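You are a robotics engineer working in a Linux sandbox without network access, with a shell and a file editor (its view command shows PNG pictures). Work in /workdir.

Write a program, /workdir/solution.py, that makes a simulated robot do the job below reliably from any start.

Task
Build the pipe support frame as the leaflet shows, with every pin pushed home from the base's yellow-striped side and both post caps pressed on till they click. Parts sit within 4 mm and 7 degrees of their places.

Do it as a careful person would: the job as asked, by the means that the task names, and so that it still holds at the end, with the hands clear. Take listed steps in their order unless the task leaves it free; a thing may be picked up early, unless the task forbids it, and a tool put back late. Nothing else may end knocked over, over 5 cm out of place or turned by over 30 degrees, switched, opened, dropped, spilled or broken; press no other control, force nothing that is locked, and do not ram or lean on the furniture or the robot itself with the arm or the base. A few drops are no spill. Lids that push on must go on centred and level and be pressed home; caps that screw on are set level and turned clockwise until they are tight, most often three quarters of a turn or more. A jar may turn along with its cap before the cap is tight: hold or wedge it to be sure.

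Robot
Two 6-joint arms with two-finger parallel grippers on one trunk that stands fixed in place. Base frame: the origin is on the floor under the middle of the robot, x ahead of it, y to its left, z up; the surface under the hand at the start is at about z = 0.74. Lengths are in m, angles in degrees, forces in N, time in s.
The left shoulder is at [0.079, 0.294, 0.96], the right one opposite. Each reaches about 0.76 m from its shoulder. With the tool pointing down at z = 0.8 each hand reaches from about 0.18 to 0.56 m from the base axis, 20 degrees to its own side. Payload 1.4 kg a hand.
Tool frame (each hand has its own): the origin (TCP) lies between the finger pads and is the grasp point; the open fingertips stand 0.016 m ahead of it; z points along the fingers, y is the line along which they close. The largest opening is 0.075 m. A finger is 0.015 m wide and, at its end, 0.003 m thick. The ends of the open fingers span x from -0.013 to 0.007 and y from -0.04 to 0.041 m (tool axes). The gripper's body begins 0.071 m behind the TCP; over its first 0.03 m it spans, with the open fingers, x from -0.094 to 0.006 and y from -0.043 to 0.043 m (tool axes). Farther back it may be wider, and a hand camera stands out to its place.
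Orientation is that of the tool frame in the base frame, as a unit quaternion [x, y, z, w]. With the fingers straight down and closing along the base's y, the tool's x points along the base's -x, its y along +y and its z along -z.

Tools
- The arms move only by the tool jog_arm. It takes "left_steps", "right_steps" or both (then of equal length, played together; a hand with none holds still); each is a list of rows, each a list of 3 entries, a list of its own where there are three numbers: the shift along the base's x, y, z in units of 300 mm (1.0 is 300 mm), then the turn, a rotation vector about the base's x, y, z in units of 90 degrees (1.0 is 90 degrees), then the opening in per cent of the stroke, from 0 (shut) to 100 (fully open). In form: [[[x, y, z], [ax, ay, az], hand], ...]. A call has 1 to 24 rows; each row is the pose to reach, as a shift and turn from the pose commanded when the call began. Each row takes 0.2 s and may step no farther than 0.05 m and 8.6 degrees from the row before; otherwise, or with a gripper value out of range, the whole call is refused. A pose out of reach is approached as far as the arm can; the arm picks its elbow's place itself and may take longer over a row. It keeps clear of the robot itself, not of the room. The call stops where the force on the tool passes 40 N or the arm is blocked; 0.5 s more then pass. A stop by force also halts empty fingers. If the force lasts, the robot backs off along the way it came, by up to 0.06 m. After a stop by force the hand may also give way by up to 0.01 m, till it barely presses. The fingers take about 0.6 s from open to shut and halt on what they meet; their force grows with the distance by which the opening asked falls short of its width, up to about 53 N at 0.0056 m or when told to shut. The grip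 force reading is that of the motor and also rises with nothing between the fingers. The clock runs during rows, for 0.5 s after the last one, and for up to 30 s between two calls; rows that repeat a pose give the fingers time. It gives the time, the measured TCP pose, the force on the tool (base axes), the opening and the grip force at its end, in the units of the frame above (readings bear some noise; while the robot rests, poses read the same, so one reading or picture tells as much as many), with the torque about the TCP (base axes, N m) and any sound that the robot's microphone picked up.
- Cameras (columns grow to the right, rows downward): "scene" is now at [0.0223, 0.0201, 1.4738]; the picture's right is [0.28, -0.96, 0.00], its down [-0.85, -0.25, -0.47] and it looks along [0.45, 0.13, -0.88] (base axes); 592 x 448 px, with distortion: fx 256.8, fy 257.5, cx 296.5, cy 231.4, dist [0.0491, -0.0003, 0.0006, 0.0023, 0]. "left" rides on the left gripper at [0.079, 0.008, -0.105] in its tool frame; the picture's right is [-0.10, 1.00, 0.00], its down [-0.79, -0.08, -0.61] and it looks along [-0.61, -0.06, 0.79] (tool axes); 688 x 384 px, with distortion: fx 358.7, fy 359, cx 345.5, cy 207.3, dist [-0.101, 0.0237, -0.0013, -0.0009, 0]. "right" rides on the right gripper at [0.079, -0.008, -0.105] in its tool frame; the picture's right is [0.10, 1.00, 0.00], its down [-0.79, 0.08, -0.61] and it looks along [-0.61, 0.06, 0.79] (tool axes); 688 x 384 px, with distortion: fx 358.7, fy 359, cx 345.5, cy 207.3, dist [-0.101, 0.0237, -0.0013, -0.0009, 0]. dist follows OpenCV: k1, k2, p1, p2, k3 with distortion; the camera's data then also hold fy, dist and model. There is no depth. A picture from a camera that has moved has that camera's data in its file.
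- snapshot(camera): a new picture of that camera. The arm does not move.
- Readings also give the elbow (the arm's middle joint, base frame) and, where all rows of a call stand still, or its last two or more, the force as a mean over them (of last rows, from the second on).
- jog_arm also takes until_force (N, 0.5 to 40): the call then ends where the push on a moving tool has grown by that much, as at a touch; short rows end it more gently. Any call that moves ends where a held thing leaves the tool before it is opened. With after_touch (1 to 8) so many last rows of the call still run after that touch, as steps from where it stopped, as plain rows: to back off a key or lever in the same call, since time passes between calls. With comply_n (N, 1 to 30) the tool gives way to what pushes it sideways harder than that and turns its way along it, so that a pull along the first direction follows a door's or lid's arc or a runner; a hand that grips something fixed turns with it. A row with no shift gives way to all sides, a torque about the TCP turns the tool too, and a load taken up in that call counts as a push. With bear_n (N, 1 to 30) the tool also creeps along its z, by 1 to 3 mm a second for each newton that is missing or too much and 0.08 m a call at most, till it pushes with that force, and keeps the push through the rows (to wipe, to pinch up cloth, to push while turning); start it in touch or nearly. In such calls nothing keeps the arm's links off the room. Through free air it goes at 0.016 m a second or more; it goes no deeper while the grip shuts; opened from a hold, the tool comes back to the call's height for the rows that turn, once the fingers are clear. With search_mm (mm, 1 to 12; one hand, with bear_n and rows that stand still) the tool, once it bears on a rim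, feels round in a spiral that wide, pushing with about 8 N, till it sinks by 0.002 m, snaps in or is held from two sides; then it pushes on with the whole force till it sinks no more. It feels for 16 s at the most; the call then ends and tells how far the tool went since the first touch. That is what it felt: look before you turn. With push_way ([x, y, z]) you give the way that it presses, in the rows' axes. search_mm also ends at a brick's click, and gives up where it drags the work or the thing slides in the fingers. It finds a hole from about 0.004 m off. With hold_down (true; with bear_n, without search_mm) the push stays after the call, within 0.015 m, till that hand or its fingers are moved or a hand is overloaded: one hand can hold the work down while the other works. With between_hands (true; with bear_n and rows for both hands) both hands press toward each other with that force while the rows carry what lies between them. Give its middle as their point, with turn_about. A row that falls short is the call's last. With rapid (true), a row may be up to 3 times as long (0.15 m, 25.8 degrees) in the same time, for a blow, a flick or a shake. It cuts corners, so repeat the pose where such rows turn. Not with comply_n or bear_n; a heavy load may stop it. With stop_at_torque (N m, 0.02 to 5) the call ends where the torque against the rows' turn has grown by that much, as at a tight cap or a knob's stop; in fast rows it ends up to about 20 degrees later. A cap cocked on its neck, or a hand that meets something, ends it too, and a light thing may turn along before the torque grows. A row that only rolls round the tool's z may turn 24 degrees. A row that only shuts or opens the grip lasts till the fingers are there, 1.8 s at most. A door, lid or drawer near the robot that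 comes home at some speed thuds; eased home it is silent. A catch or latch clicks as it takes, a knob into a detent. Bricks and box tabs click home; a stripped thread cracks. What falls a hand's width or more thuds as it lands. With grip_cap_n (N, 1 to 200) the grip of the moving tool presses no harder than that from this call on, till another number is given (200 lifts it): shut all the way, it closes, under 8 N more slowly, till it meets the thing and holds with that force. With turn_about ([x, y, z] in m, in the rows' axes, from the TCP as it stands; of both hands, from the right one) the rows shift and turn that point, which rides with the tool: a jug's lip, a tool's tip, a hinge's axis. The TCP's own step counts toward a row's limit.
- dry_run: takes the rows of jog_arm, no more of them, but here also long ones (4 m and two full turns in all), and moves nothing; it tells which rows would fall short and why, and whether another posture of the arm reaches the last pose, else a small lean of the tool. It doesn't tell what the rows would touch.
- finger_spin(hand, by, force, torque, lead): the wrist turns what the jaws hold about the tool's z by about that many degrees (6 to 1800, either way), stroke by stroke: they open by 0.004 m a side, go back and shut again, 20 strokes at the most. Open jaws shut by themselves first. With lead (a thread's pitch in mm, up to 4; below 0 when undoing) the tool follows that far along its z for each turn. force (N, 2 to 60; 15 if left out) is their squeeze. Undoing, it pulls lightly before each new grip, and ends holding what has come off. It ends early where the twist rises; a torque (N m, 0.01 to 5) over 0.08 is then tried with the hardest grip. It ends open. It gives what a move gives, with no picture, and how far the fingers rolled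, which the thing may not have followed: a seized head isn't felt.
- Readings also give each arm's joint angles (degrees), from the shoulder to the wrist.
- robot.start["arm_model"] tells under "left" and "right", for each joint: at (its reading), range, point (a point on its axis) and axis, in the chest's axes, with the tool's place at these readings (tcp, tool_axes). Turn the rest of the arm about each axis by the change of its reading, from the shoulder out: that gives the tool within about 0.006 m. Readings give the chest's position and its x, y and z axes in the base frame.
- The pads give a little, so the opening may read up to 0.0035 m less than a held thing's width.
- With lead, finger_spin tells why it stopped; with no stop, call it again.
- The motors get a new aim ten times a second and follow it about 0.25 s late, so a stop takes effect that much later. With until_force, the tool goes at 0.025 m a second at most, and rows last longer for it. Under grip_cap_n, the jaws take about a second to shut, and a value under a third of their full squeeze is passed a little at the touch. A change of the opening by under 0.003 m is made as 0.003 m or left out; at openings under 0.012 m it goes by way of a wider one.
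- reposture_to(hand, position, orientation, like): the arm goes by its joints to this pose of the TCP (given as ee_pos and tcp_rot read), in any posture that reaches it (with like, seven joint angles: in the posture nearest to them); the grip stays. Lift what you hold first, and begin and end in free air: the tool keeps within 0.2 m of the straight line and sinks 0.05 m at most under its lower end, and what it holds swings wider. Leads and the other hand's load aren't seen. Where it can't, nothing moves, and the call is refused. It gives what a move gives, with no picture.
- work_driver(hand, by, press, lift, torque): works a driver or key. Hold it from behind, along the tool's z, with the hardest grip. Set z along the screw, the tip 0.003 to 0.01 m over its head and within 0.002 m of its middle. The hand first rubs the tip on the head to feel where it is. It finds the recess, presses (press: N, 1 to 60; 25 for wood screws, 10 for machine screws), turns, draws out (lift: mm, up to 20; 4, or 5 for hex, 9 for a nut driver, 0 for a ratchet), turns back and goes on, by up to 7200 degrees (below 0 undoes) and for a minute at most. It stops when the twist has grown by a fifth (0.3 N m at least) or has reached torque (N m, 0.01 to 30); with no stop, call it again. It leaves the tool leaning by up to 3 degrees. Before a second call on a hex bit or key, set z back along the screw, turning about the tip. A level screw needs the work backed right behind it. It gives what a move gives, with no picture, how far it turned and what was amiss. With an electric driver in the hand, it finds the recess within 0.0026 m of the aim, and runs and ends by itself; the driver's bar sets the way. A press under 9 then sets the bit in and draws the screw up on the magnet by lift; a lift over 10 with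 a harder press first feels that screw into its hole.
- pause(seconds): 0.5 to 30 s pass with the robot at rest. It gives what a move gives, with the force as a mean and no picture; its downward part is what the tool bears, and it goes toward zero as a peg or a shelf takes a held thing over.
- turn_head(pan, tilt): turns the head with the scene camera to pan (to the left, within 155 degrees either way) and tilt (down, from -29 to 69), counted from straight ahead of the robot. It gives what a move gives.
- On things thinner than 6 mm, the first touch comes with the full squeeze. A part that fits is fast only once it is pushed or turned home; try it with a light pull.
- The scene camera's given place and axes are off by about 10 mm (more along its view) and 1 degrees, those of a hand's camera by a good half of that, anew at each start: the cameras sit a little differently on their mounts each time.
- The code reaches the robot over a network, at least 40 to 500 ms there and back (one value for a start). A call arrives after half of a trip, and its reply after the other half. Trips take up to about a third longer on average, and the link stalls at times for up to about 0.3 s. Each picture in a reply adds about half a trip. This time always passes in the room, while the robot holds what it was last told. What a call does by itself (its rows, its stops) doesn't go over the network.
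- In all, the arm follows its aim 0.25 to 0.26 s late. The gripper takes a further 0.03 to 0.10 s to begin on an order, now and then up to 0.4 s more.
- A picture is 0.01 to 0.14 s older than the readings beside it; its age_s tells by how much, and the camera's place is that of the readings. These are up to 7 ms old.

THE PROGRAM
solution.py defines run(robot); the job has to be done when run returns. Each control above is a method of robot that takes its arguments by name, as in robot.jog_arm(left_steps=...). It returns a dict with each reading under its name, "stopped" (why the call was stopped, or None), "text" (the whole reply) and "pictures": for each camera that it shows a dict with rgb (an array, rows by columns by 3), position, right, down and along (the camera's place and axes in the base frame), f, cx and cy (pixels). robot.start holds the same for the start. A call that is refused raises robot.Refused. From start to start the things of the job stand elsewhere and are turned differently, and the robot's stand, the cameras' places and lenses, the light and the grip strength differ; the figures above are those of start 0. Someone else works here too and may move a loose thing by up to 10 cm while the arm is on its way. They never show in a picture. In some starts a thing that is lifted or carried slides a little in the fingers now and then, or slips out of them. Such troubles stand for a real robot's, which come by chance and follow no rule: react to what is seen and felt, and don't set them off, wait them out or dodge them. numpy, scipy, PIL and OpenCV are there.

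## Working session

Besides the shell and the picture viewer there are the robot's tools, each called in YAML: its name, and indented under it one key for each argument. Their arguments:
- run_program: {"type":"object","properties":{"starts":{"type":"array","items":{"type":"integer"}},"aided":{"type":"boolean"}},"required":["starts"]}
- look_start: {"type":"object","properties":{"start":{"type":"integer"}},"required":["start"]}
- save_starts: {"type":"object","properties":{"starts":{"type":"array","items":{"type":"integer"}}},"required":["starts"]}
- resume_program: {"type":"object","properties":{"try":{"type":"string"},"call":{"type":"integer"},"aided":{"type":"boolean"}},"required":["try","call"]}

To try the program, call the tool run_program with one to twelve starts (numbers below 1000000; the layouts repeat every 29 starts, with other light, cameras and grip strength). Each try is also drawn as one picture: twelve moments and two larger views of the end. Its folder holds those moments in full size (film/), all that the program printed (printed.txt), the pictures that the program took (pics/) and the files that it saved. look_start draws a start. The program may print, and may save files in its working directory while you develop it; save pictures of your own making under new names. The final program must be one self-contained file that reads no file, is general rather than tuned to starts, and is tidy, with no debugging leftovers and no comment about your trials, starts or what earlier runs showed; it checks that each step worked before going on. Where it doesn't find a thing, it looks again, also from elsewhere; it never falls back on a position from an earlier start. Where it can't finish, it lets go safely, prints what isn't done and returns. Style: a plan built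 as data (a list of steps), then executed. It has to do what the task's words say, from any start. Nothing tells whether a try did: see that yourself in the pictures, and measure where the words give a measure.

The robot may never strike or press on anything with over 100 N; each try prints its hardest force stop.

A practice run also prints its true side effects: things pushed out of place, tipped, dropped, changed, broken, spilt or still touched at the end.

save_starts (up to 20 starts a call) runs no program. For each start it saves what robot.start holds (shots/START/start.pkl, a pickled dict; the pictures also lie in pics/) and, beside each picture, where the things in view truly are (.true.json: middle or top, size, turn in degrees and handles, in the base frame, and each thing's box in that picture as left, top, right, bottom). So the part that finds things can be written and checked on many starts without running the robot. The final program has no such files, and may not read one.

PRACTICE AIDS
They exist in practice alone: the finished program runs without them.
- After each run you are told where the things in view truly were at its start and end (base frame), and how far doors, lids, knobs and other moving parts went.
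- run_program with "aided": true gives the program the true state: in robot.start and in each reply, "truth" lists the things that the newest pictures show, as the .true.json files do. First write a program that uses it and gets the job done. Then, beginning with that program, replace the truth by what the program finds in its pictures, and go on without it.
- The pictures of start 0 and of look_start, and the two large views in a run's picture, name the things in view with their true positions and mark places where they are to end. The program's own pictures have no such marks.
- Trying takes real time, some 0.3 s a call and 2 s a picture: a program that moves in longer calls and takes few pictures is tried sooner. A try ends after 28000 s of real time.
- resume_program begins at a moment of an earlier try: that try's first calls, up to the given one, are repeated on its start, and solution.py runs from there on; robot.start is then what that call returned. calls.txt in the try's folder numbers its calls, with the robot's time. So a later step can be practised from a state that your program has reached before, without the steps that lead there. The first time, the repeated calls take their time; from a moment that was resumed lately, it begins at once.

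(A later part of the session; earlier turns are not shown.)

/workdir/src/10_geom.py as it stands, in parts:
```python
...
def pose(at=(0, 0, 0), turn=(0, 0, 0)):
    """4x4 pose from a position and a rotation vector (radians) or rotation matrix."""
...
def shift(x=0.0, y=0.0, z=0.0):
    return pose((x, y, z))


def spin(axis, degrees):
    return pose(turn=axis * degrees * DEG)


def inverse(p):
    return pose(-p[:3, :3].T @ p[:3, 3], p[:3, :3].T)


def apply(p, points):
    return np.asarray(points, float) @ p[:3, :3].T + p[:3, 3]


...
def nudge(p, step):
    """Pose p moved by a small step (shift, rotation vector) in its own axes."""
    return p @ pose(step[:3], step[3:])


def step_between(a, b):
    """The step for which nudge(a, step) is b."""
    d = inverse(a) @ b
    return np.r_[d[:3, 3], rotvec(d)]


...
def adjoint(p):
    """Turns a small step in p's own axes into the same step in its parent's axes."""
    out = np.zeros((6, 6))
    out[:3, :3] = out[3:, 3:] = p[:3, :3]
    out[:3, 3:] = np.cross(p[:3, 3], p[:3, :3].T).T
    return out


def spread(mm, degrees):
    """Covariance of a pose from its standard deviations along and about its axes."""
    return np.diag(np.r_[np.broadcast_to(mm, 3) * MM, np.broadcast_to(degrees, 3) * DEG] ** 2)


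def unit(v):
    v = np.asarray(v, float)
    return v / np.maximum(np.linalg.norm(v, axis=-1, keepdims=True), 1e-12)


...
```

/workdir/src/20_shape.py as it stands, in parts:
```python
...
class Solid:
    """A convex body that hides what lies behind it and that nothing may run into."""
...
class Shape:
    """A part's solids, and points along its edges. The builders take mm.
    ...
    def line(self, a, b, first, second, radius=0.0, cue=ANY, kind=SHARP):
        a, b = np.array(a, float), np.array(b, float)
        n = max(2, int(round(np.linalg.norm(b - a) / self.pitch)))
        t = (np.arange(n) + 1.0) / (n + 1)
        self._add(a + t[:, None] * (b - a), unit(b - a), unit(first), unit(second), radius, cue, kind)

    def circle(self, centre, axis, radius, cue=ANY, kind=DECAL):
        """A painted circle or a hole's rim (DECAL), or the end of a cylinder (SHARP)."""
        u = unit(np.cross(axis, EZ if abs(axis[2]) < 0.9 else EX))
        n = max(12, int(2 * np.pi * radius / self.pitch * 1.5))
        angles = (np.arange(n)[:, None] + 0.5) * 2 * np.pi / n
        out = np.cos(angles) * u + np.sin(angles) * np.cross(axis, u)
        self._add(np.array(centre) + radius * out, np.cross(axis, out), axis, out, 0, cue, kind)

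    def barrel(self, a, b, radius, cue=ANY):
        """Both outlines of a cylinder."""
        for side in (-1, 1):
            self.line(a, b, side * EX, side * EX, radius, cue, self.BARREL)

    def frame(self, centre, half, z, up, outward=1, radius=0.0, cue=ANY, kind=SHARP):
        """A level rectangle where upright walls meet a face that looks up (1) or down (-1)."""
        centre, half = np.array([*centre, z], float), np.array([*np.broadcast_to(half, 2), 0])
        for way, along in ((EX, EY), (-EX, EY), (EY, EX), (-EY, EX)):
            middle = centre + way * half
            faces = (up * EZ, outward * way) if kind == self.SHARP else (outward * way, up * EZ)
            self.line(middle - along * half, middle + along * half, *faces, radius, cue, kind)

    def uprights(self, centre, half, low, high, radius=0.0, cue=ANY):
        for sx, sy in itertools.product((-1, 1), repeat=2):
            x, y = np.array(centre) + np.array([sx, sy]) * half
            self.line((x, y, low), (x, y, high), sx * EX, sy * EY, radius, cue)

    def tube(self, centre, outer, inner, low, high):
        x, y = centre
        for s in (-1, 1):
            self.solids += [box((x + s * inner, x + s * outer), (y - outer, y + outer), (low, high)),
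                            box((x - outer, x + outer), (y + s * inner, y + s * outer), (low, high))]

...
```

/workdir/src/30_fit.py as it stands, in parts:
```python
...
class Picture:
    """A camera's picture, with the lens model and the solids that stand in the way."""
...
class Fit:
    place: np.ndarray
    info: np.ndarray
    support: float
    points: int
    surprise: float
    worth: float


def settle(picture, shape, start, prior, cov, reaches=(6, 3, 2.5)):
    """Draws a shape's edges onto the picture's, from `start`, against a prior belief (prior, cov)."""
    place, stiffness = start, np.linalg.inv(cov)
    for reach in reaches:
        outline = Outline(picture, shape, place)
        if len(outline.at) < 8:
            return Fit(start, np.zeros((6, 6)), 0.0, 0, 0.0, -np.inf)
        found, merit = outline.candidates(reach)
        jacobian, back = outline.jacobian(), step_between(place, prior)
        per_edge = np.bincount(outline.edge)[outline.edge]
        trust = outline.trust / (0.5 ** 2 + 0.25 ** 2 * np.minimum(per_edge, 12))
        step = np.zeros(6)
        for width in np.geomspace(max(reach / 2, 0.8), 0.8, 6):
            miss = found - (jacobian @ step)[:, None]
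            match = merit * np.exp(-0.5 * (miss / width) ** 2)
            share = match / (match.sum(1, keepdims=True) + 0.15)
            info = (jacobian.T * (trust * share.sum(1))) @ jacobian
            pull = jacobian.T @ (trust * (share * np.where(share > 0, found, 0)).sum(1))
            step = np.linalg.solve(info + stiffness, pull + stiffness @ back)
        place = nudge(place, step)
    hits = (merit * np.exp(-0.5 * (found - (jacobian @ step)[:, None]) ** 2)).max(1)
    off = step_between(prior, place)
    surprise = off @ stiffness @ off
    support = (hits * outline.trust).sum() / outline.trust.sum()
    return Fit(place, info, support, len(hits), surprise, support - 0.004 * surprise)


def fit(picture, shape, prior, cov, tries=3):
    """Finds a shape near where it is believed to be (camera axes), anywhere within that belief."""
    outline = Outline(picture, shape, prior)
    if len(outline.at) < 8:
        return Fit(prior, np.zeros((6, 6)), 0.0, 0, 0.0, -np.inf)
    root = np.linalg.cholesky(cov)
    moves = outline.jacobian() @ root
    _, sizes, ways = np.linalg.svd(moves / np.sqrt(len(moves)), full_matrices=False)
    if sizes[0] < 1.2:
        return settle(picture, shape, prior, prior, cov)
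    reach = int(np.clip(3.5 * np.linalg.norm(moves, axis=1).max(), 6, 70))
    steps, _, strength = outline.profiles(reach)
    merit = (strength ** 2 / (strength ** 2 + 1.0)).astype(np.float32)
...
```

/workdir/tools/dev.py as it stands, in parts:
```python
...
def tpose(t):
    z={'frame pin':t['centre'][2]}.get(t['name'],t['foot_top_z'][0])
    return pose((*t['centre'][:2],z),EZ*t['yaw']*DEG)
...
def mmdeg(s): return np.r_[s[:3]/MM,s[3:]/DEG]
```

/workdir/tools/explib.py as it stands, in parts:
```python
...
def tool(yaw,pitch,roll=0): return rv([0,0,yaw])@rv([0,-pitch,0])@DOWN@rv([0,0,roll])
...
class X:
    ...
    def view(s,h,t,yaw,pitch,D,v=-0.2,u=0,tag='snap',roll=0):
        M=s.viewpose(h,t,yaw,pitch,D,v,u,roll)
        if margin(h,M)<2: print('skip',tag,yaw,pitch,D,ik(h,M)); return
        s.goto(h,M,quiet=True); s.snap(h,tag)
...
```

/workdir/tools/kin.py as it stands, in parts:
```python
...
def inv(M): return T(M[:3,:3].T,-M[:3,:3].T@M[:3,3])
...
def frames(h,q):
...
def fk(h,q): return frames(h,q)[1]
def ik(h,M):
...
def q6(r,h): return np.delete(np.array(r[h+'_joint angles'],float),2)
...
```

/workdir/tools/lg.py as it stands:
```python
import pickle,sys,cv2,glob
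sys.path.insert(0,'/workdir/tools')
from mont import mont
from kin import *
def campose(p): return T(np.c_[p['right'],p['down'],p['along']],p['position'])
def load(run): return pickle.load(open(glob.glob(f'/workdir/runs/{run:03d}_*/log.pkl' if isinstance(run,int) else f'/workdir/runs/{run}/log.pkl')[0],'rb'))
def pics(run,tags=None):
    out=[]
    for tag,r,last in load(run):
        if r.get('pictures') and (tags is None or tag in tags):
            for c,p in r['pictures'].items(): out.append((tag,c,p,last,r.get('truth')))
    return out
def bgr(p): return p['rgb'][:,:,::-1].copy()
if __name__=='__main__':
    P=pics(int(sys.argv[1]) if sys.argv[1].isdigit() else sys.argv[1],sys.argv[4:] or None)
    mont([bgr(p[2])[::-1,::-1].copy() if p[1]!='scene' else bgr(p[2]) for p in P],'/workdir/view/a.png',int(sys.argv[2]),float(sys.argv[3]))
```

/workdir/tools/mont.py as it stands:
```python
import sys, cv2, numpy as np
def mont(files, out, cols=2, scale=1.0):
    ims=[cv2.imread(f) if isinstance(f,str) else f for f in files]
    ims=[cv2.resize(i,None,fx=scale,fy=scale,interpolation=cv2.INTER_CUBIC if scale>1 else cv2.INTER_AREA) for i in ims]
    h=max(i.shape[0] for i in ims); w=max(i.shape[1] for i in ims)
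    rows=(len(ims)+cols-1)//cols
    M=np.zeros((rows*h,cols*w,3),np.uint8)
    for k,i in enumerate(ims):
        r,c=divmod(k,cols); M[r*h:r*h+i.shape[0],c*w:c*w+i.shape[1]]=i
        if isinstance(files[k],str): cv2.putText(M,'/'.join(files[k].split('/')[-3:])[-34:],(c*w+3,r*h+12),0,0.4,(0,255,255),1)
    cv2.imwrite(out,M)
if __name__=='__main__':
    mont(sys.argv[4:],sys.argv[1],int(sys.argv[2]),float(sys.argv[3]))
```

View /workdir/view/a.png

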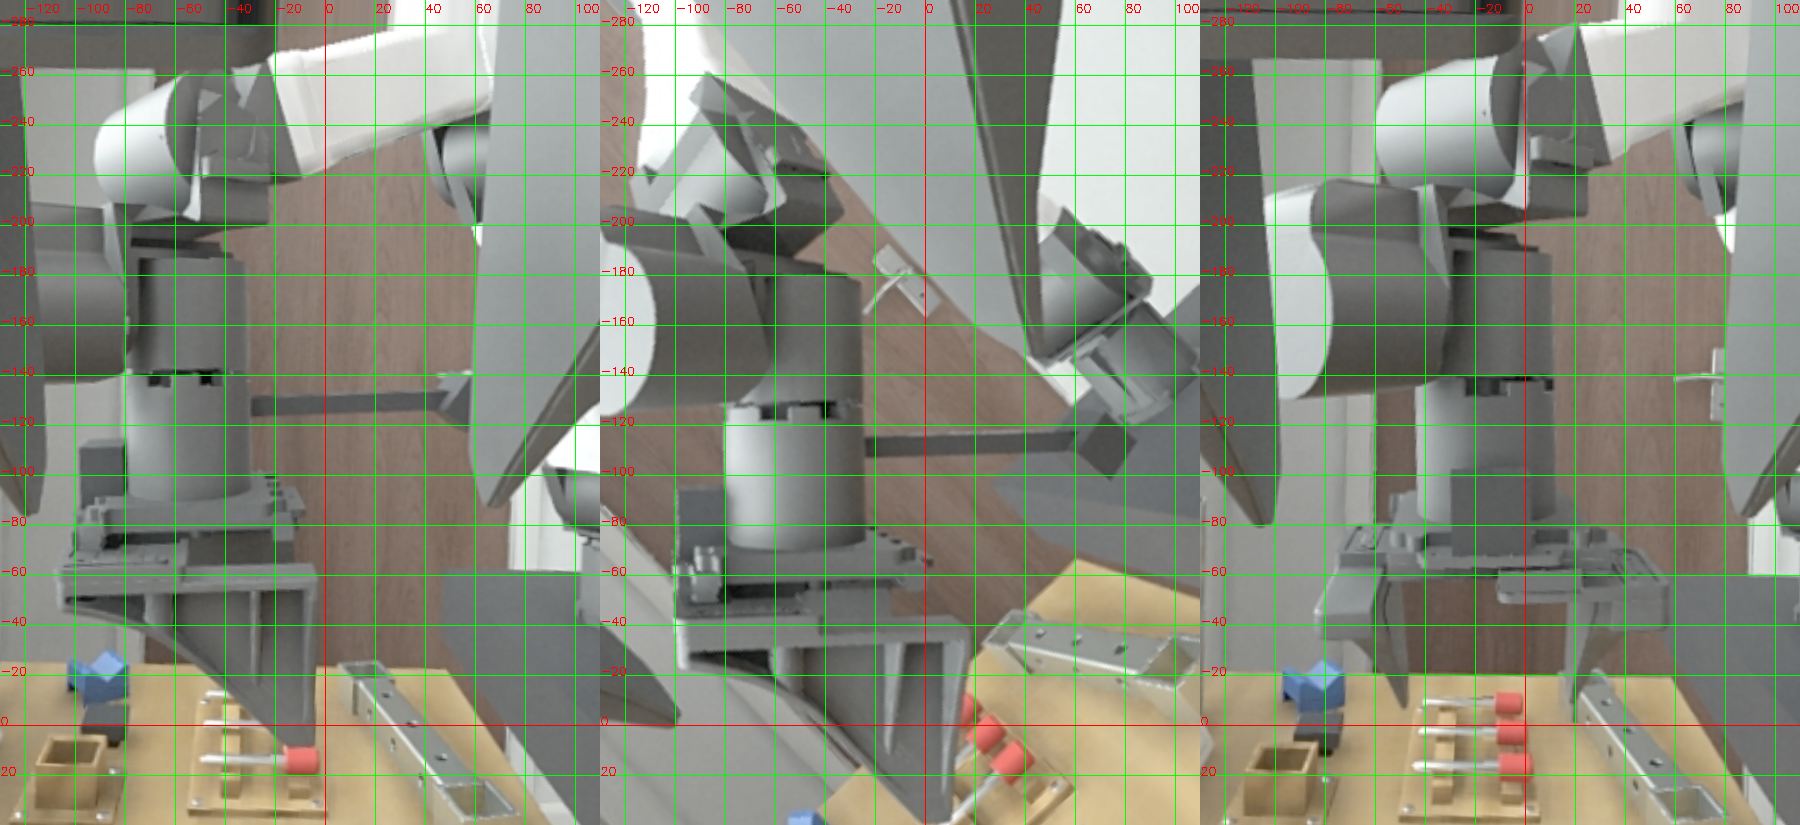

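```bash
cd /workdir
cat > src/25_parts.py <<'E'

# ---------------------------------------------------------------- the parts (mm)

POST_X = 100
PLATE = 10
SOCKET_HALF, SOCKET_TOP = 19.5, 55
POST_HALF, POST_LENGTH = 15, 190
POST_HOLES = (30, 65, 100, 135, 170)
RINGED_HOLES = (65, 135)
HOLE = 4.5
PIN_HEAD, PIN_SHOULDER, PIN_TIP = -18, -8, 42
BAR_HEIGHT = 30
CRADLE_LEGS = 12
CAP_PLUG = 11


def base_shape():
    """Origin under the plate's middle, x along it, the striped side towards -y."""
    s = Shape(4)
    s.solids.append(box((-140, 140), (-55, 55), (0, PLATE)))
    s.frame((0, 0), (140, 55), PLATE, 1, radius=1, cue=BLUER)
    for y in (-55, 55):
        s.line((-140, y, 0), (140, y, 0), -EZ, np.sign(y) * EY, 1)
    for x in (-POST_X, POST_X):
        s.line((1.4 * x, -55, 0), (1.4 * x, 55, 0), -EZ, np.sign(x) * EX, 1, BLUER)
        s.tube((x, 0), SOCKET_HALF, 16, PLATE, 52)
        s.tube((x, 0), SOCKET_HALF, SOCKET_HALF - 1, 52, SOCKET_TOP)
        s.frame((x, 0), SOCKET_HALF, SOCKET_TOP, 1)
        s.frame((x, 0), SOCKET_HALF, PLATE, 1)
        s.frame((x, 0), 16, 52, 1, -1)
        s.uprights((x, 0), SOCKET_HALF, PLATE, SOCKET_TOP)
        for side in (-1, 1):
            s.circle((x, side * SOCKET_HALF, PLATE + POST_HOLES[0]), side * EY, HOLE)
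    return s


def post_shape():
    """Origin under the foot."""
    s = Shape(3.5)
    s.tube((0, 0), POST_HALF, 12.5, 3, POST_LENGTH)
    s.uprights((0, 0), POST_HALF, 6, POST_LENGTH, radius=1.5)
    s.frame((0, 0), POST_HALF, POST_LENGTH, 1)
    s.frame((0, 0), 12.5, POST_LENGTH, 1, -1)
    s.frame((0, 0), POST_HALF, 6, 1, cue=DARKER, kind=s.DECAL)
    for way, z in itertools.product((EX, -EX, EY, -EY), POST_HOLES):
        s.circle(way * POST_HALF + z * EZ, way, HOLE)
        if z in RINGED_HOLES:
            s.circle(way * POST_HALF + z * EZ, way, 8.35, REDDER)
    return s


def bar_shape():
    """Origin under the middle, x along the bar."""
    s = Shape(3.5)
    s.solids.append(box((-80, 80), (-15, 15), (0, BAR_HEIGHT)))
    for x in (-POST_X, POST_X):
        s.tube((x, 0), 20, 16.2, 0, BAR_HEIGHT)
        s.frame((x, 0), 20, BAR_HEIGHT, 1)
        s.frame((x, 0), 16.2, BAR_HEIGHT, 1, -1)
        s.frame((x, 0), 20, 0, -1)
        s.uprights((x, 0), 20, 0, BAR_HEIGHT)
    for side in (-1, 1):
        s.line((-80, side * 15, BAR_HEIGHT), (80, side * 15, BAR_HEIGHT), EZ, side * EY, 3)
        s.line((-80, side * 15, 0), (80, side * 15, 0), -EZ, side * EY, 3)
    for x in (-50, 0, 50):
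        s.circle((x, 0, BAR_HEIGHT), EZ, HOLE, DARKER)
        for side in (-1, 1):
            s.circle((x, side * 15, BAR_HEIGHT / 2), side * EY, HOLE)
    return s


def pin_shape():
    """Origin in the middle of its length, x towards the tip."""
    s = Shape(1.5)
    turns = np.arange(12) * np.pi / 6
    for low, high, r in ((-PIN_TIP + 1, PIN_HEAD, 8.7), (PIN_HEAD, PIN_SHOULDER, 4.7), (PIN_SHOULDER, 36, 3.2)):
        s.solids.append(Solid([np.array([x, r * np.cos(t), r * np.sin(t)]) * MM for x in (low, high) for t in turns]))
    s.barrel((-40, 0, 0), (PIN_HEAD - 1, 0, 0), 9, REDDER)
    s.barrel((PIN_HEAD, 0, 0), (PIN_SHOULDER, 0, 0), 4.8)
    s.barrel((PIN_SHOULDER, 0, 0), (36, 0, 0), 3.4)
    s.barrel((38, 0, 0), (40, 0, 0), 2.6)
    s.circle((PIN_HEAD - 0.5, 0, 0), EX, 8.8, REDDER, s.SHARP)
    s.circle((-41, 0, 0), -EX, 8.3, REDDER, s.SHARP)
    s.circle((PIN_TIP, 0, 0), EX, 1.7, ANY, s.SHARP)
    return s


def cradle_shape():
    """Origin under the middle, x along the bar that it straddles."""
    s = Shape(2)
    for a in (-1, 1):
        profile = ((0, CRADLE_LEGS), (22, CRADLE_LEGS), (22, 30), (16, 30), (0, 18.5))
        s.solids += [Solid([np.array([a * x, y, z]) * MM for y in (-19.5, 19.5) for x, z in profile]),
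                     box((-22, 22), (a * 16.4, a * 19.5), (0, CRADLE_LEGS))]
        slope = unit([-a * 11.5, 0, 16])
        s.line((a * 22, -19.5, 30), (a * 22, 19.5, 30), EZ, a * EX, 0, BLUER)
        s.line((a * 16, -19.5, 30), (a * 16, 19.5, 30), EZ, slope, 0, BLUER)
        s.line((a * 22, -16, CRADLE_LEGS), (a * 22, 16, CRADLE_LEGS), -EZ, a * EX, 0, BLUER)
        s.line((-22, a * 19.5, 0), (22, a * 19.5, 0), -EZ, a * EY, 0, BLUER)
        for b in (-1, 1):
            s.line((0, b * 19.5, 18.5), (a * 16, b * 19.5, 30), slope, b * EY, 0, BLUER)
            s.line((a * 16, b * 19.5, 30), (a * 22, b * 19.5, 30), EZ, b * EY, 0, BLUER)
    s.uprights((0, 0), np.array([22, 19.5]), 0, 30, 0, BLUER)
    return s


def cap_shape():
    """Origin under the plug."""
    s = Shape(2)
    s.solids += [box((-18, 18), (-18, 18), (CAP_PLUG, 23)), box((-12, 12), (-12, 12), (0, CAP_PLUG))]
    s.frame((0, 0), 18, 23, 1, radius=1.5, cue=DARKER)
    s.frame((0, 0), 18, CAP_PLUG, -1, radius=1.5, cue=DARKER)
    s.uprights((0, 0), 18, CAP_PLUG, 23, 1.5, DARKER)
    return s


SHAPES = {"base": base_shape(), "post": post_shape(), "bar": bar_shape(), "pin": pin_shape(),
          "cradle": cradle_shape(), "cap": cap_shape()}


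def finger_solids(opening):
    """Both fingers and the gripper's body in tool axes, at an opening in mm."""
    tip = ((7, 16, 3), (-4, 16, 3), (7, -3, 7), (-24, -3, 7))
    wedge = ((7, -3, 7), (-24, -3, 7), (-56, -30, 20), (7, -45, 28), (7, -56, 28), (-56, -56, 28))
    heel = ((-50, -29, 20), (-94, -37, 24), (-94, -56, 28), (-50, -56, 28))
    solids = [Solid([np.array([x, side * (opening / 2 + y), z]) * MM for x, z, thick in piece for y in (0, thick)])
              for side in (-1, 1) for piece in (tip, wedge, heel)]
    return solids + [box((-94, 7), (-44, 44), (-88, -55))]

E
cat > tools/cal1.py <<'E'
from dev import *
import pickle
out={}
for run in ('006_start8','006_start37','006_start26'):
    P=lg.pics(run,['cal']); R=[]; ims=[]
    for i,(tag,c,p,last,tr) in enumerate(P):
        pic=Picture(p); ts=[t for t in tr if t['name']=='frame base']
        if not ts: continue
        W=tpose(ts[0]); tool=inverse(pic.given)@kin.pose(last,c)
        pic.blockers=[(tool,finger_solids(75),5*MM)]
        prior=inverse(pic.given)@W; A=adjoint(inverse(prior)@tool@shift(z=-.166)); cov=A@spread(6,2.5)@A.T
        f=fit(pic,SHAPES['base'],prior,cov,4)
        R.append(dict(h=c,q=kin.q6(last,c),tool=kin.pose(last,c),given=pic.given,W=W,place=f.place,info=f.info,sup=f.support,n=f.points,F=last[c+'_wrist_force']))
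    out[run]=R; print(run,np.array([r['sup'] for r in R]))
pickle.dump(out,open('/tmp/cal.pkl','wb'))
E
cd tools; time python3 cal1.py
```

```text
006_start8 [0.85 0.8  0.89 0.82 0.74 0.81 0.83 0.8  0.81 0.84 0.81 0.8  0.81 0.78 0.87 0.82 0.81 0.8  0.81 0.78 0.75 0.76 0.82 0.83 0.84 0.81 0.82 0.81 0.91 0.84 0.83 0.83 0.85
 0.85 0.79 0.84 0.82 0.83 0.79 0.88 0.83 0.84 0.86 0.85 0.9  0.82 0.86 0.85 0.89 0.84 0.94 0.88 0.81 0.83 0.78 0.9 ]
006_start37 [0.84 0.77 0.87 0.81 0.85 0.83 0.84 0.81 0.84 0.85 0.83 0.81 0.81 0.82 0.88 0.79 0.83 0.82 0.85 0.81 0.79 0.81 0.84 0.84 0.81 0.77 0.84 0.81 0.73 0.76 0.79 0.79 0.82
 0.89 0.78 0.83 0.81 0.75 0.74 0.82 0.73 0.73 0.76 0.77 0.82 0.72 0.77 0.73 0.79 0.74 0.87 0.81 0.76 0.6  0.73 0.85]
006_start26 [0.83 0.81 0.86 0.86 0.57 0.5  0.49 0.33 0.52 0.85 0.74 0.83 0.81 0.79 0.82 0.8  0.78 0.83 0.79 0.75 0.65 0.85 0.84 0.77 0.84 0.83 0.84 0.39 0.76 0.76 0.81 0.79 0.86
 0.83 0.79 0.8  0.86 0.78 0.8  0.82 0.74 0.79 0.75 0.78 0.73 0.78 0.76 0.81 0.78 0.81 0.9  0.83 0.78 0.79 0.78 0.8 ]
real	0m17.916s
user	0m34.696s
sys	0m0.362s
```

```bash
cd /workdir/tools; cat > cal2.py <<'E'
from dev import *
import pickle
from scipy.optimize import least_squares
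D=pickle.load(open('/tmp/cal.pkl','rb'))
def torques(h,q):
    fr,M=kin.frames(h,q); g=np.array([0,0,-9.81])
    W=fr[5][0]
    ms=[(1,1.3,(fr[1][0]+fr[2][0])/2),(2,1.0,(fr[2][0]+fr[3][0])/2),(3,0.46,W+0.05*fr[4][1]*(1 if h=='left' else -1)),(4,0.35,W),(5,0.6,apply(M,[-.044,0,-.09])),(5,0.07,apply(M,[.079,0,-.105]))]
    return np.array([sum(m*np.cross(p-fr[j][0],g)@fr[j][1] for k,m,p in ms if k>=j) for j in range(6)])
def run(R,terms,show=False):
    for r in R: r['qq']=kin.ik(r['h'],r['tool']); r['tau']=torques(r['h'],r['qq']); r['mount']=inverse(r['tool'])@r['given']
    for a,b in zip(R[:-1],R[1:]): b['dir']=np.tanh((b['qq']-a['qq'])/1.0) if a['h']==b['h'] else np.zeros(6)
    R[0]['dir']=np.zeros(6)
    R=[r for r in R if r['sup']>0.7]
    nT=len(terms)*6
    def res(x,raw=False):
        out=[]
        for r in R:
            p=x[3+nT*(r['h']=='right'):][:nT].reshape(-1,6); P=dict(zip(terms,p)); z=np.zeros(6)
            q=r['qq']+P.get('off',z)+P.get('comp',z)*r['tau']+P.get('lash',z)*np.tanh(r['tau']/0.05)+P.get('dir',z)*r['dir']+P.get('gain',z)*(r['qq']-[30,30,90,50,90,0])/57+P.get('sin',z)*np.sin(r['qq']*DEG)+P.get('cos',z)*np.cos(r['qq']*DEG)
            S=shift(.06,.3 if r['h']=='left' else -.3,.92)
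            sc=np.r_[[MM]*3,[DEG]*3]
            cam=nudge(nudge(S,P.get('root',z)*sc)@inverse(S)@kin.fk(r['h'],q)@r['mount'],P.get('mount',z)*sc)
            W=nudge(r['W'],np.r_[x[:2]*MM,0,0,0,x[2]*DEG])
            e=step_between(r['place'],inverse(cam)@W)
            if raw: out.append(mmdeg(step_between(cam@inverse(r['mount']),W@inverse(r['place'])@inverse(r['mount'])))); continue
            C=np.linalg.inv(r['info']+1e-3*np.eye(6))+spread(.4,.1)
            out.append(np.linalg.solve(np.linalg.cholesky(C),e))
        if raw: return np.array(out)
        return np.r_[np.concatenate(out),x[:3]/[.5,.5,.3],x[3:]/5]
    s=least_squares(res,np.zeros(3+2*nT),loss='soft_l1',f_scale=2)
    E=res(s.x,True)
    print(terms,'cost',round(s.cost),'rms',np.sqrt((E**2).mean(0)))
    if show:
        for k,h in enumerate('LR'):
            for t,p in zip(terms,s.x[3+nT*k:][:nT].reshape(-1,6)): print('   ',h,t,p)
    return E,R
if __name__=='__main__':
  for k,R in D.items():
    print(k)
    run(R,['mount']); run(R,['mount','off']); run(R,['mount','off','comp']); run(R,['mount','off','comp','dir']); run(R,['mount','off','comp','root']); run(R,['mount','off','comp','gain']);run(R,['mount','off','comp','lash','dir'],True)
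E
export OMP_NUM_THREADS=1 OPENBLAS_NUM_THREADS=1; time python3 cal2.py
```

```text
006_start8
['mount'] cost 5272 rms [4.38 4.11 4.17 1.78 1.2  0.96]
['mount', 'off'] cost 880 rms [2.14 1.49 2.13 0.4  0.44 0.31]
['mount', 'off', 'comp'] cost 664 rms [1.86 1.29 2.1  0.29 0.4  0.27]
['mount', 'off', 'comp', 'dir'] cost 643 rms [1.89 1.23 2.05 0.3  0.41 0.26]
['mount', 'off', 'comp', 'root'] cost 280 rms [1.   1.   1.09 0.25 0.27 0.17]
['mount', 'off', 'comp', 'gain'] cost 630 rms [1.8  1.37 2.01 0.29 0.39 0.26]
['mount', 'off', 'comp', 'lash', 'dir'] cost 600 rms [1.9  1.23 2.07 0.29 0.4  0.27]
    L mount [-0.08  0.51 11.97 -0.5   1.54 -0.93]
    L off [ 0.52 -0.18 -0.1  -0.17  1.29  0.58]
    L comp [-0.    0.07  0.09  0.74  1.1  -0.27]
    L lash [ 0.   -0.18 -0.1   0.35 -0.04  0.46]
    L dir [-0.04 -0.03  0.04  0.07 -0.    0.  ]
    R mount [ 1.71 -0.18  0.38 -0.4  -1.25  1.27]
    R off [-1.31  0.58 -0.31  2.71 -0.61 -3.56]
    R comp [-0.    0.02 -0.12  1.15 -1.79 -0.85]
    R lash [ 0.    0.58 -0.31  0.04  0.29  0.02]
    R dir [-0.05 -0.02  0.    0.02 -0.02 -0.09]
006_start37
['mount'] cost 5166 rms [4.47 3.82 4.04 1.78 1.23 0.97]
['mount', 'off'] cost 817 rms [2.1  1.47 1.78 0.39 0.46 0.3 ]
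['mount', 'off', 'comp'] cost 606 rms [1.77 1.31 1.78 0.27 0.41 0.26]
['mount', 'off', 'comp', 'dir'] cost 581 rms [1.79 1.29 1.72 0.27 0.41 0.26]
['mount', 'off', 'comp', 'root'] cost 259 rms [1.19 1.11 0.98 0.24 0.29 0.17]
['mount', 'off', 'comp', 'gain'] cost 566 rms [1.74 1.35 1.74 0.27 0.4  0.26]
['mount', 'off', 'comp', 'lash', 'dir'] cost 544 rms [1.8  1.28 1.75 0.26 0.4  0.26]
    L mount [ 0.03 -6.99  3.16 -0.   -0.34  1.4 ]
    L off [ 0.48  0.11 -0.39 -0.2   1.35  2.1 ]
    L comp [-0.    0.05  0.15  0.5  -0.33 -0.32]
    L lash [-0.    0.11 -0.39  0.33  0.09  0.32]
    L dir [-0.04 -0.03  0.05  0.05  0.03  0.01]
    R mount [-0.41  1.86  1.1  -0.75 -0.49  0.87]
    R off [-1.38  0.49 -0.29  2.53 -0.59 -2.7 ]
    R comp [ 0.    0.02 -0.08  1.17 -0.85 -0.42]
    R lash [ 0.    0.49 -0.29  0.02  0.15 -0.01]
    R dir [-0.05 -0.    0.    0.   -0.02 -0.1 ]
006_start26
['mount'] cost 5465 rms [6.6  6.54 5.38 3.01 1.58 1.47]
['mount', 'off'] cost 616 rms [1.7  1.3  1.42 0.37 0.35 0.24]
['mount', 'off', 'comp'] cost 509 rms [1.44 1.18 1.45 0.34 0.32 0.21]
['mount', 'off', 'comp', 'dir'] cost 471 rms [1.39 1.14 1.34 0.32 0.33 0.2 ]
['mount', 'off', 'comp', 'root'] cost 307 rms [1.22 1.18 1.14 0.33 0.29 0.17]
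['mount', 'off', 'comp', 'gain'] cost 476 rms [1.41 1.16 1.49 0.34 0.32 0.19]
['mount', 'off', 'comp', 'lash', 'dir'] cost 453 rms [1.4  1.1  1.34 0.32 0.32 0.2 ]
    L mount [ 0.57 -1.27  9.94 -0.66  0.85 -0.03]
    L off [ 2.35 -0.4   0.58 -2.3   0.24 -3.45]
    L comp [-0.    0.09 -0.05  0.63 -0.78 -0.04]
    L lash [-0.   -0.4   0.58  0.18  0.13  0.4 ]
    L dir [ 0.01 -0.08 -0.01  0.03  0.04  0.04]
    R mount [ 0.5  -1.71  5.72  0.4   0.25 -0.74]
    R off [-2.56  0.28 -0.31  6.04  0.3   0.37]
    R comp [-0.    0.    0.15  0.66 -1.15 -0.12]
    R lash [ 0.    0.28 -0.31 -0.11  0.08 -0.02]
    R dir [-0.08 -0.12 -0.04 -0.06 -0.11 -0.01]
real	4m7.988s
user	4m5.703s
sys	0m0.052s
```

```bash
cd /workdir
cat > src/40_belief.py <<'E'

# ---------------------------------------------------------------- what is known, and how well

class Guess:
    """A pose, with how it depends on the unknowns of the belief."""

    def __init__(self, mean, slope):
        self.mean, self.slope = mean, slope

    def __matmul__(self, other):
        if isinstance(other, Guess):
            return Guess(self.mean @ other.mean, adjoint(inverse(other.mean)) @ self.slope + other.slope)
        return Guess(self.mean @ other, adjoint(inverse(other)) @ self.slope)

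    def inverse(self):
        return Guess(inverse(self.mean), -adjoint(self.mean) @ self.slope)


class Belief:
    """A Kalman filter over named poses: the flaws of the arms and cameras, and the parts' places."""

    def __init__(self):
        self.means, self.slots = {}, {}
        self.cov = np.zeros((0, 0))

    def set(self, name, mean, cov):
        if name not in self.slots:
            self.slots[name] = slice(len(self.cov), len(self.cov) + 6)
            self.cov = np.pad(self.cov, (0, 6))
        slot = self.slots[name]
        self.cov[slot, :] = self.cov[:, slot] = 0
        self.cov[slot, slot] = cov
        self.means[name] = mean

    def loosen(self, name, cov):
        self.cov[self.slots[name], self.slots[name]] += cov

    def fade(self, name, keep, cov):
        """Lets a passing error die down to the share `keep`; a new one of covariance cov takes its place."""
        slot = self.slots[name]
        self.cov[slot, :] *= keep
        self.cov[:, slot] *= keep
        self.cov[slot, slot] += (1 - keep ** 2) * cov
        self.means[name] = nudge(np.eye(4), keep * step_between(np.eye(4), self.means[name]))

    def fixed(self, mean):
        return Guess(mean, np.zeros((6, len(self.cov))))

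    def __getitem__(self, name):
        guess = self.fixed(self.means[name])
        guess.slope[:, self.slots[name]] = np.eye(6)
        return guess

    def doubt(self, guess):
        return guess.slope @ self.cov @ guess.slope.T

    def learn(self, guess, found, floor):
        """Takes in a fit of the pose that `guess` stands for; floor is the least error a fit has."""
        soften = np.linalg.inv(np.eye(6) + found.info @ floor)
        info = soften @ found.info
        pull = soften @ found.pull + info @ step_between(guess.mean, found.place)
        across = self.cov @ guess.slope.T
        gain = across @ np.linalg.inv(np.eye(6) + info @ guess.slope @ across)
        change = gain @ pull
        self.cov -= gain @ info @ across.T
        self.cov = (self.cov + self.cov.T) / 2
        for name, slot in self.slots.items():
            self.means[name] = nudge(self.means[name], change[slot])

E
python3 - <<'E'
s=open('/workdir/src/30_fit.py').read()
s=s.replace('''    place: np.ndarray
    info: np.ndarray
    support: float
    points: int
    surprise: float
    worth: float
''','''    """A fitted pose, what the picture says about it (info, pull), and the share of its edges that show."""
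    place: np.ndarray
    info: np.ndarray = field(default_factory=lambda: np.zeros((6, 6)))
    pull: np.ndarray = field(default_factory=lambda: np.zeros(6))
    support: float = 0.0
    points: int = 0
    surprise: float = 0.0

    @property
    def worth(self):
        return self.support - 0.004 * self.surprise
''')
s=s.replace("return Fit(start, np.zeros((6, 6)), 0.0, 0, 0.0, -np.inf)","return Fit(start)").replace("return Fit(prior, np.zeros((6, 6)), 0.0, 0, 0.0, -np.inf)","return Fit(prior)")
s=s.replace('''    surprise = off @ stiffness @ off
''','').replace("return Fit(place, info, support, len(hits), surprise, support - 0.004 * surprise)","return Fit(place, info, pull - info @ step, support, len(hits), off @ stiffness @ off)")
open('/workdir/src/30_fit.py','w').write(s)
E
cat > tools/cal3.py <<'E'
from dev import *
import pickle
D=pickle.load(open('/tmp/cal.pkl','rb'))
def zto(a):
    a=np.array(a,float); u=unit(np.cross(a,EZ if abs(a[2])<.9 else EX)); return np.c_[u,np.cross(a,u),a]
def links(h):
    fr,M=kin.frames(h,[0,0,90,0,90,0]); F=[pose(p,zto(a)) for p,a in fr]+[M]
    return [F[0]]+[inverse(a)@b for a,b in zip(F[:-1],F[1:])]
def torques(h,q):
    fr,M=kin.frames(h,q); g=np.array([0,0,-9.81]); W=fr[5][0]
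    ms=[(1,1.3,(fr[1][0]+fr[2][0])/2),(2,1.0,(fr[2][0]+fr[3][0])/2),(3,0.46,W+0.05*fr[4][1]*(1 if h=='left' else -1)),(4,0.35,W),(5,0.6,apply(M,[-.044,0,-.09])),(5,0.07,apply(M,[.079,0,-.105]))]
    return np.array([sum(m*np.cross(p-fr[j][0],g)@fr[j][1] for k,m,p in ms if k>=j) for j in range(6)])
for R in D.values():
    for r in R: r['qq']=kin.ik(r['h'],r['tool']); r['tau']=torques(r['h'],r['qq']); r['mount']=inverse(r['tool'])@r['given']
    for a,b in zip(R[:-1],R[1:]): b['dir']=np.tanh((b['qq']-a['qq'])/1.0) if a['h']==b['h'] else np.zeros(6)
    R[0]['dir']=np.zeros(6)
LK={h:links(h) for h in('left','right')}
P0=dict(rootp=2,rootr=.5,linkp=.5,linkr=.2,off0=1.5,off1=1,off3=3,comp1=.1,comp3=1,lash=.3,dir=.05,ep=.4,er=.12,fp=.2,fr=.1,tw=.05)
def run(R,P,show=False):
    B=Belief(); B.set('base',R[0]['W'],spread([.5,.5,.1],[.01,.01,.3]))
    for h in LK:
        for j in range(6):
            o=P['off0'] if j==0 else P['off1'] if j<3 else P['off3']; a,b=(P['rootp'],P['rootr']) if j==0 else (P['linkp'],P['linkr'])
            B.set((h,j),np.eye(4),spread(a,[b,b,o]))
        B.set((h,'comp'),np.eye(4),np.diag(np.array([1e-3,P['comp1'],P['comp1']*2,P['comp3'],P['comp3'],P['comp3']])*MM)**2)
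        B.set((h,'lash'),np.eye(4),np.eye(6)*(P['lash']*MM)**2); B.set((h,'dir'),np.eye(4),np.eye(6)*(P['dir']*MM)**2)
        B.set((h,'mount'),np.eye(4),spread([3,3,7],.6)); B.set((h,'e'),np.eye(4),spread(1,1))
    nll=0; E=[]
    for k,r in enumerate(R):
        if r['sup']<0.7: continue
        h=r['h']; B.fade((h,'e'),0,spread(P['ep'],P['er']))
        def cam():
            G=B.fixed(np.eye(4)); d=r['qq']-[0,0,90,0,90,0]
            V={n:step_between(np.eye(4),B.means[h,n])/MM for n in('comp','lash','dir')}
            for j in range(6):
                f={'comp':r['tau'][j],'lash':np.tanh(r['tau'][j]/P['tw']),'dir':r['dir'][j]}
                G=G@LK[h][j]@B[h,j]@spin(EZ,d[j]+sum(V[n][j]*f[n] for n in f))
                for n in f: G.slope[5,B.slots[h,n].start+j]+=f[n]*DEG/MM
            return G@B[h,'e']@LK[h][6]@r['mount']@B[h,'mount']
        X=cam().inverse()@B['base']; e=step_between(X.mean,r['place']); fl=spread(P['fp'],P['fr'])
        S=B.doubt(X)+np.linalg.inv(r['info']+1e-3*np.eye(6))+fl; m=e@np.linalg.solve(S,e)
        nll+=(min(m,25)+np.linalg.slogdet(S*1e6)[1])/2
        if k%28>=10: E.append(mmdeg(step_between(inverse(X.mean)@inverse(r['mount']),inverse(r['place'])@inverse(r['mount']))))
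        B.learn(X,Fit(r['place'],r['info']),fl)
    if show:
        print('rms',np.sqrt((np.array(E)**2).mean(0)))
        for n in B.means:
            if n!='base' and n[1]!='e': print('  ',n,step_between(np.eye(4),B.means[n])/MM if n[1] in('comp','lash','dir') else mmdeg(step_between(np.eye(4),B.means[n])))
    return nll
if __name__=='__main__':
    P=dict(P0); f=lambda P:sum(run(R,P) for R in D.values()); best=f(P); print(best)
    for rnd in range(2):
        for k in P:
            for m in (2,.5):
                while True:
                    Q={**P,k:P[k]*m}; v=f(Q)
                    if v<best-0.5: P,best=Q,v
                    else: break
        print(best,P)
    run(D['006_start8'],P,True);run(D['006_start26'],P,True)
E
cd tools; export OMP_NUM_THREADS=1 OPENBLAS_NUM_THREADS=1; time python3 cal3.py
```

```text
1439.0109896896483
1323.8016944608657 {'rootp': 8, 'rootr': 1.0, 'linkp': 1.0, 'linkr': 0.1, 'off0': 0.375, 'off1': 0.5, 'off3': 3, 'comp1': 0.025, 'comp3': 0.5, 'lash': 0.075, 'dir': 0.025, 'ep': 0.4, 'er': 0.06, 'fp': 0.4, 'fr': 0.1, 'tw': 0.05}
1317.6605884235687 {'rootp': 8, 'rootr': 1.0, 'linkp': 0.5, 'linkr': 0.1, 'off0': 0.375, 'off1': 0.5, 'off3': 3, 'comp1': 0.025, 'comp3': 0.5, 'lash': 0.075, 'dir': 0.0125, 'ep': 0.4, 'er': 0.03, 'fp': 0.4, 'fr': 0.1, 'tw': 0.05}
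rms [1.34 1.2  1.11 0.27 0.29 0.19]
   ('left', 0) [-1.78 -2.85  6.45  1.18 -0.47  0.18]
   ('left', 1) [-0.33  0.02 -0.02 -0.03  0.01  0.38]
   ('left', 2) [ 0.08 -0.52 -0.02  0.06  0.03 -0.02]
   ('left', 3) [-0.18  0.05 -0.03 -0.1  -0.02  0.58]
   ('left', 4) [-0.03  0.04 -0.38 -0.02 -0.16  0.76]
   ('left', 5) [-0.52  0.35  0.04 -0.19  0.    2.77]
   ('left', 'comp') [-0.    0.03  0.02  0.24  0.5   0.23]
   ('left', 'lash') [-0.    0.01 -0.    0.14 -0.01  0.1 ]
   ('left', 'dir') [-0.   -0.01  0.01  0.01 -0.01 -0.  ]
   ('left', 'mount') [ 3.73  4.26  9.29 -0.33  0.31  0.08]
   ('right', 0) [-0.57 -8.89 -3.57 -1.15  0.68 -0.45]
   ('right', 1) [-0.21  0.   -0.17 -0.    0.03  1.02]
   ('right', 2) [ 0.29  0.22 -0.17 -0.05 -0.03 -0.32]
   ('right', 3) [ 0.11 -0.12 -0.17  0.13 -0.09  2.68]
   ('right', 4) [ 0.15  0.04 -0.13 -0.02  0.09 -1.23]
   ('right', 5) [-0.31 -0.14 -0.06 -0.08  0.   -1.54]
   ('right', 'comp') [ 0.    0.01 -0.06  0.48 -0.34  0.04]
   ('right', 'lash') [-0.    0.02 -0.01  0.07  0.07  0.02]
   ('right', 'dir') [-0.02 -0.   -0.    0.   -0.01 -0.  ]
   ('right', 'mount') [-1.85  2.44 -1.53 -0.2  -0.15  0.18]
rms [1.63 1.32 1.32 0.41 0.35 0.19]
   ('left', 0) [-0.07  6.    2.7   1.03 -0.23 -0.07]
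   ('left', 1) [ 0.21  0.02 -0.18 -0.05 -0.01  0.44]
   ('left', 2) [ 0.01  0.07 -0.18 -0.03  0.02  0.39]
   ('left', 3) [ 0.07  0.08 -0.18 -0.12  0.   -2.06]
   ('left', 4) [-0.19  0.44  0.01 -0.   -0.16  0.02]
   ('left', 5) [-0.47 -0.02 -0.03 -0.01 -0.   -2.42]
   ('left', 'comp') [-0.    0.03  0.01  0.2  -0.07  0.22]
   ('left', 'lash') [-0.    0.01  0.01  0.14  0.06  0.1 ]
   ('left', 'dir') [ 0.   -0.01  0.    0.    0.    0.  ]
   ('left', 'mount') [ 2.21  0.27  9.37 -0.55  0.28  0.35]
   ('right', 0) [ -3.5  -26.15  -2.03  -0.39   0.11   0.38]
   ('right', 1) [-0.16  0.01  0.08  0.05 -0.03  0.12]
   ('right', 2) [-0.1   0.5   0.08  0.16  0.11  0.55]
   ('right', 3) [-0.21  0.18  0.08  0.15 -0.16  6.06]
   ('right', 4) [-0.08  0.22 -0.34 -0.02  0.1   0.38]
   ('right', 5) [ 0.07 -0.32  0.04 -0.1  -0.    0.16]
   ('right', 'comp') [0.   0.   0.02 0.62 0.21 0.04]
   ('right', 'lash') [0.   0.   0.01 0.01 0.04 0.01]
   ('right', 'dir') [-0.03 -0.02 -0.   -0.01 -0.01  0.  ]
   ('right', 'mount') [ 2.4  -1.7   5.38  0.35 -0.12 -0.3 ]
real	0m23.367s
user	0m22.742s
sys	0m0.100s
```

```bash
cd /workdir
cat > /tmp/g.py <<'E'
import sys; sys.path.insert(0,'/workdir/tools')
from dev import *
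P=lg.pics(5,['fing']); ims=[]
for i in (0,3):
    tag,c,p,last,tr=P[i]; pic=Picture(p)
    im=cv2.resize(pic.rgb[:,:,::-1],None,fx=2.6,fy=2.6,interpolation=cv2.INTER_CUBIC); im=(255*(im/255.)**0.5).astype(np.uint8)
    for a in range(0,688,50): cv2.putText(im,str(a),(int(a*2.6),im.shape[0]-5),0,.4,(0,0,255)); cv2.line(im,(int(a*2.6),im.shape[0]-25),(int(a*2.6),im.shape[0]-15),(0,0,255))
    for a in range(0,384,25): cv2.putText(im,'-'+str(a),(0,int(a*2.6)+4),0,.4,(0,0,255))
    ims.append(im[330:])
mont(ims,'/workdir/view/a.png',1,1)
E
python3 /tmp/g.py
```

```text
(no output)
```

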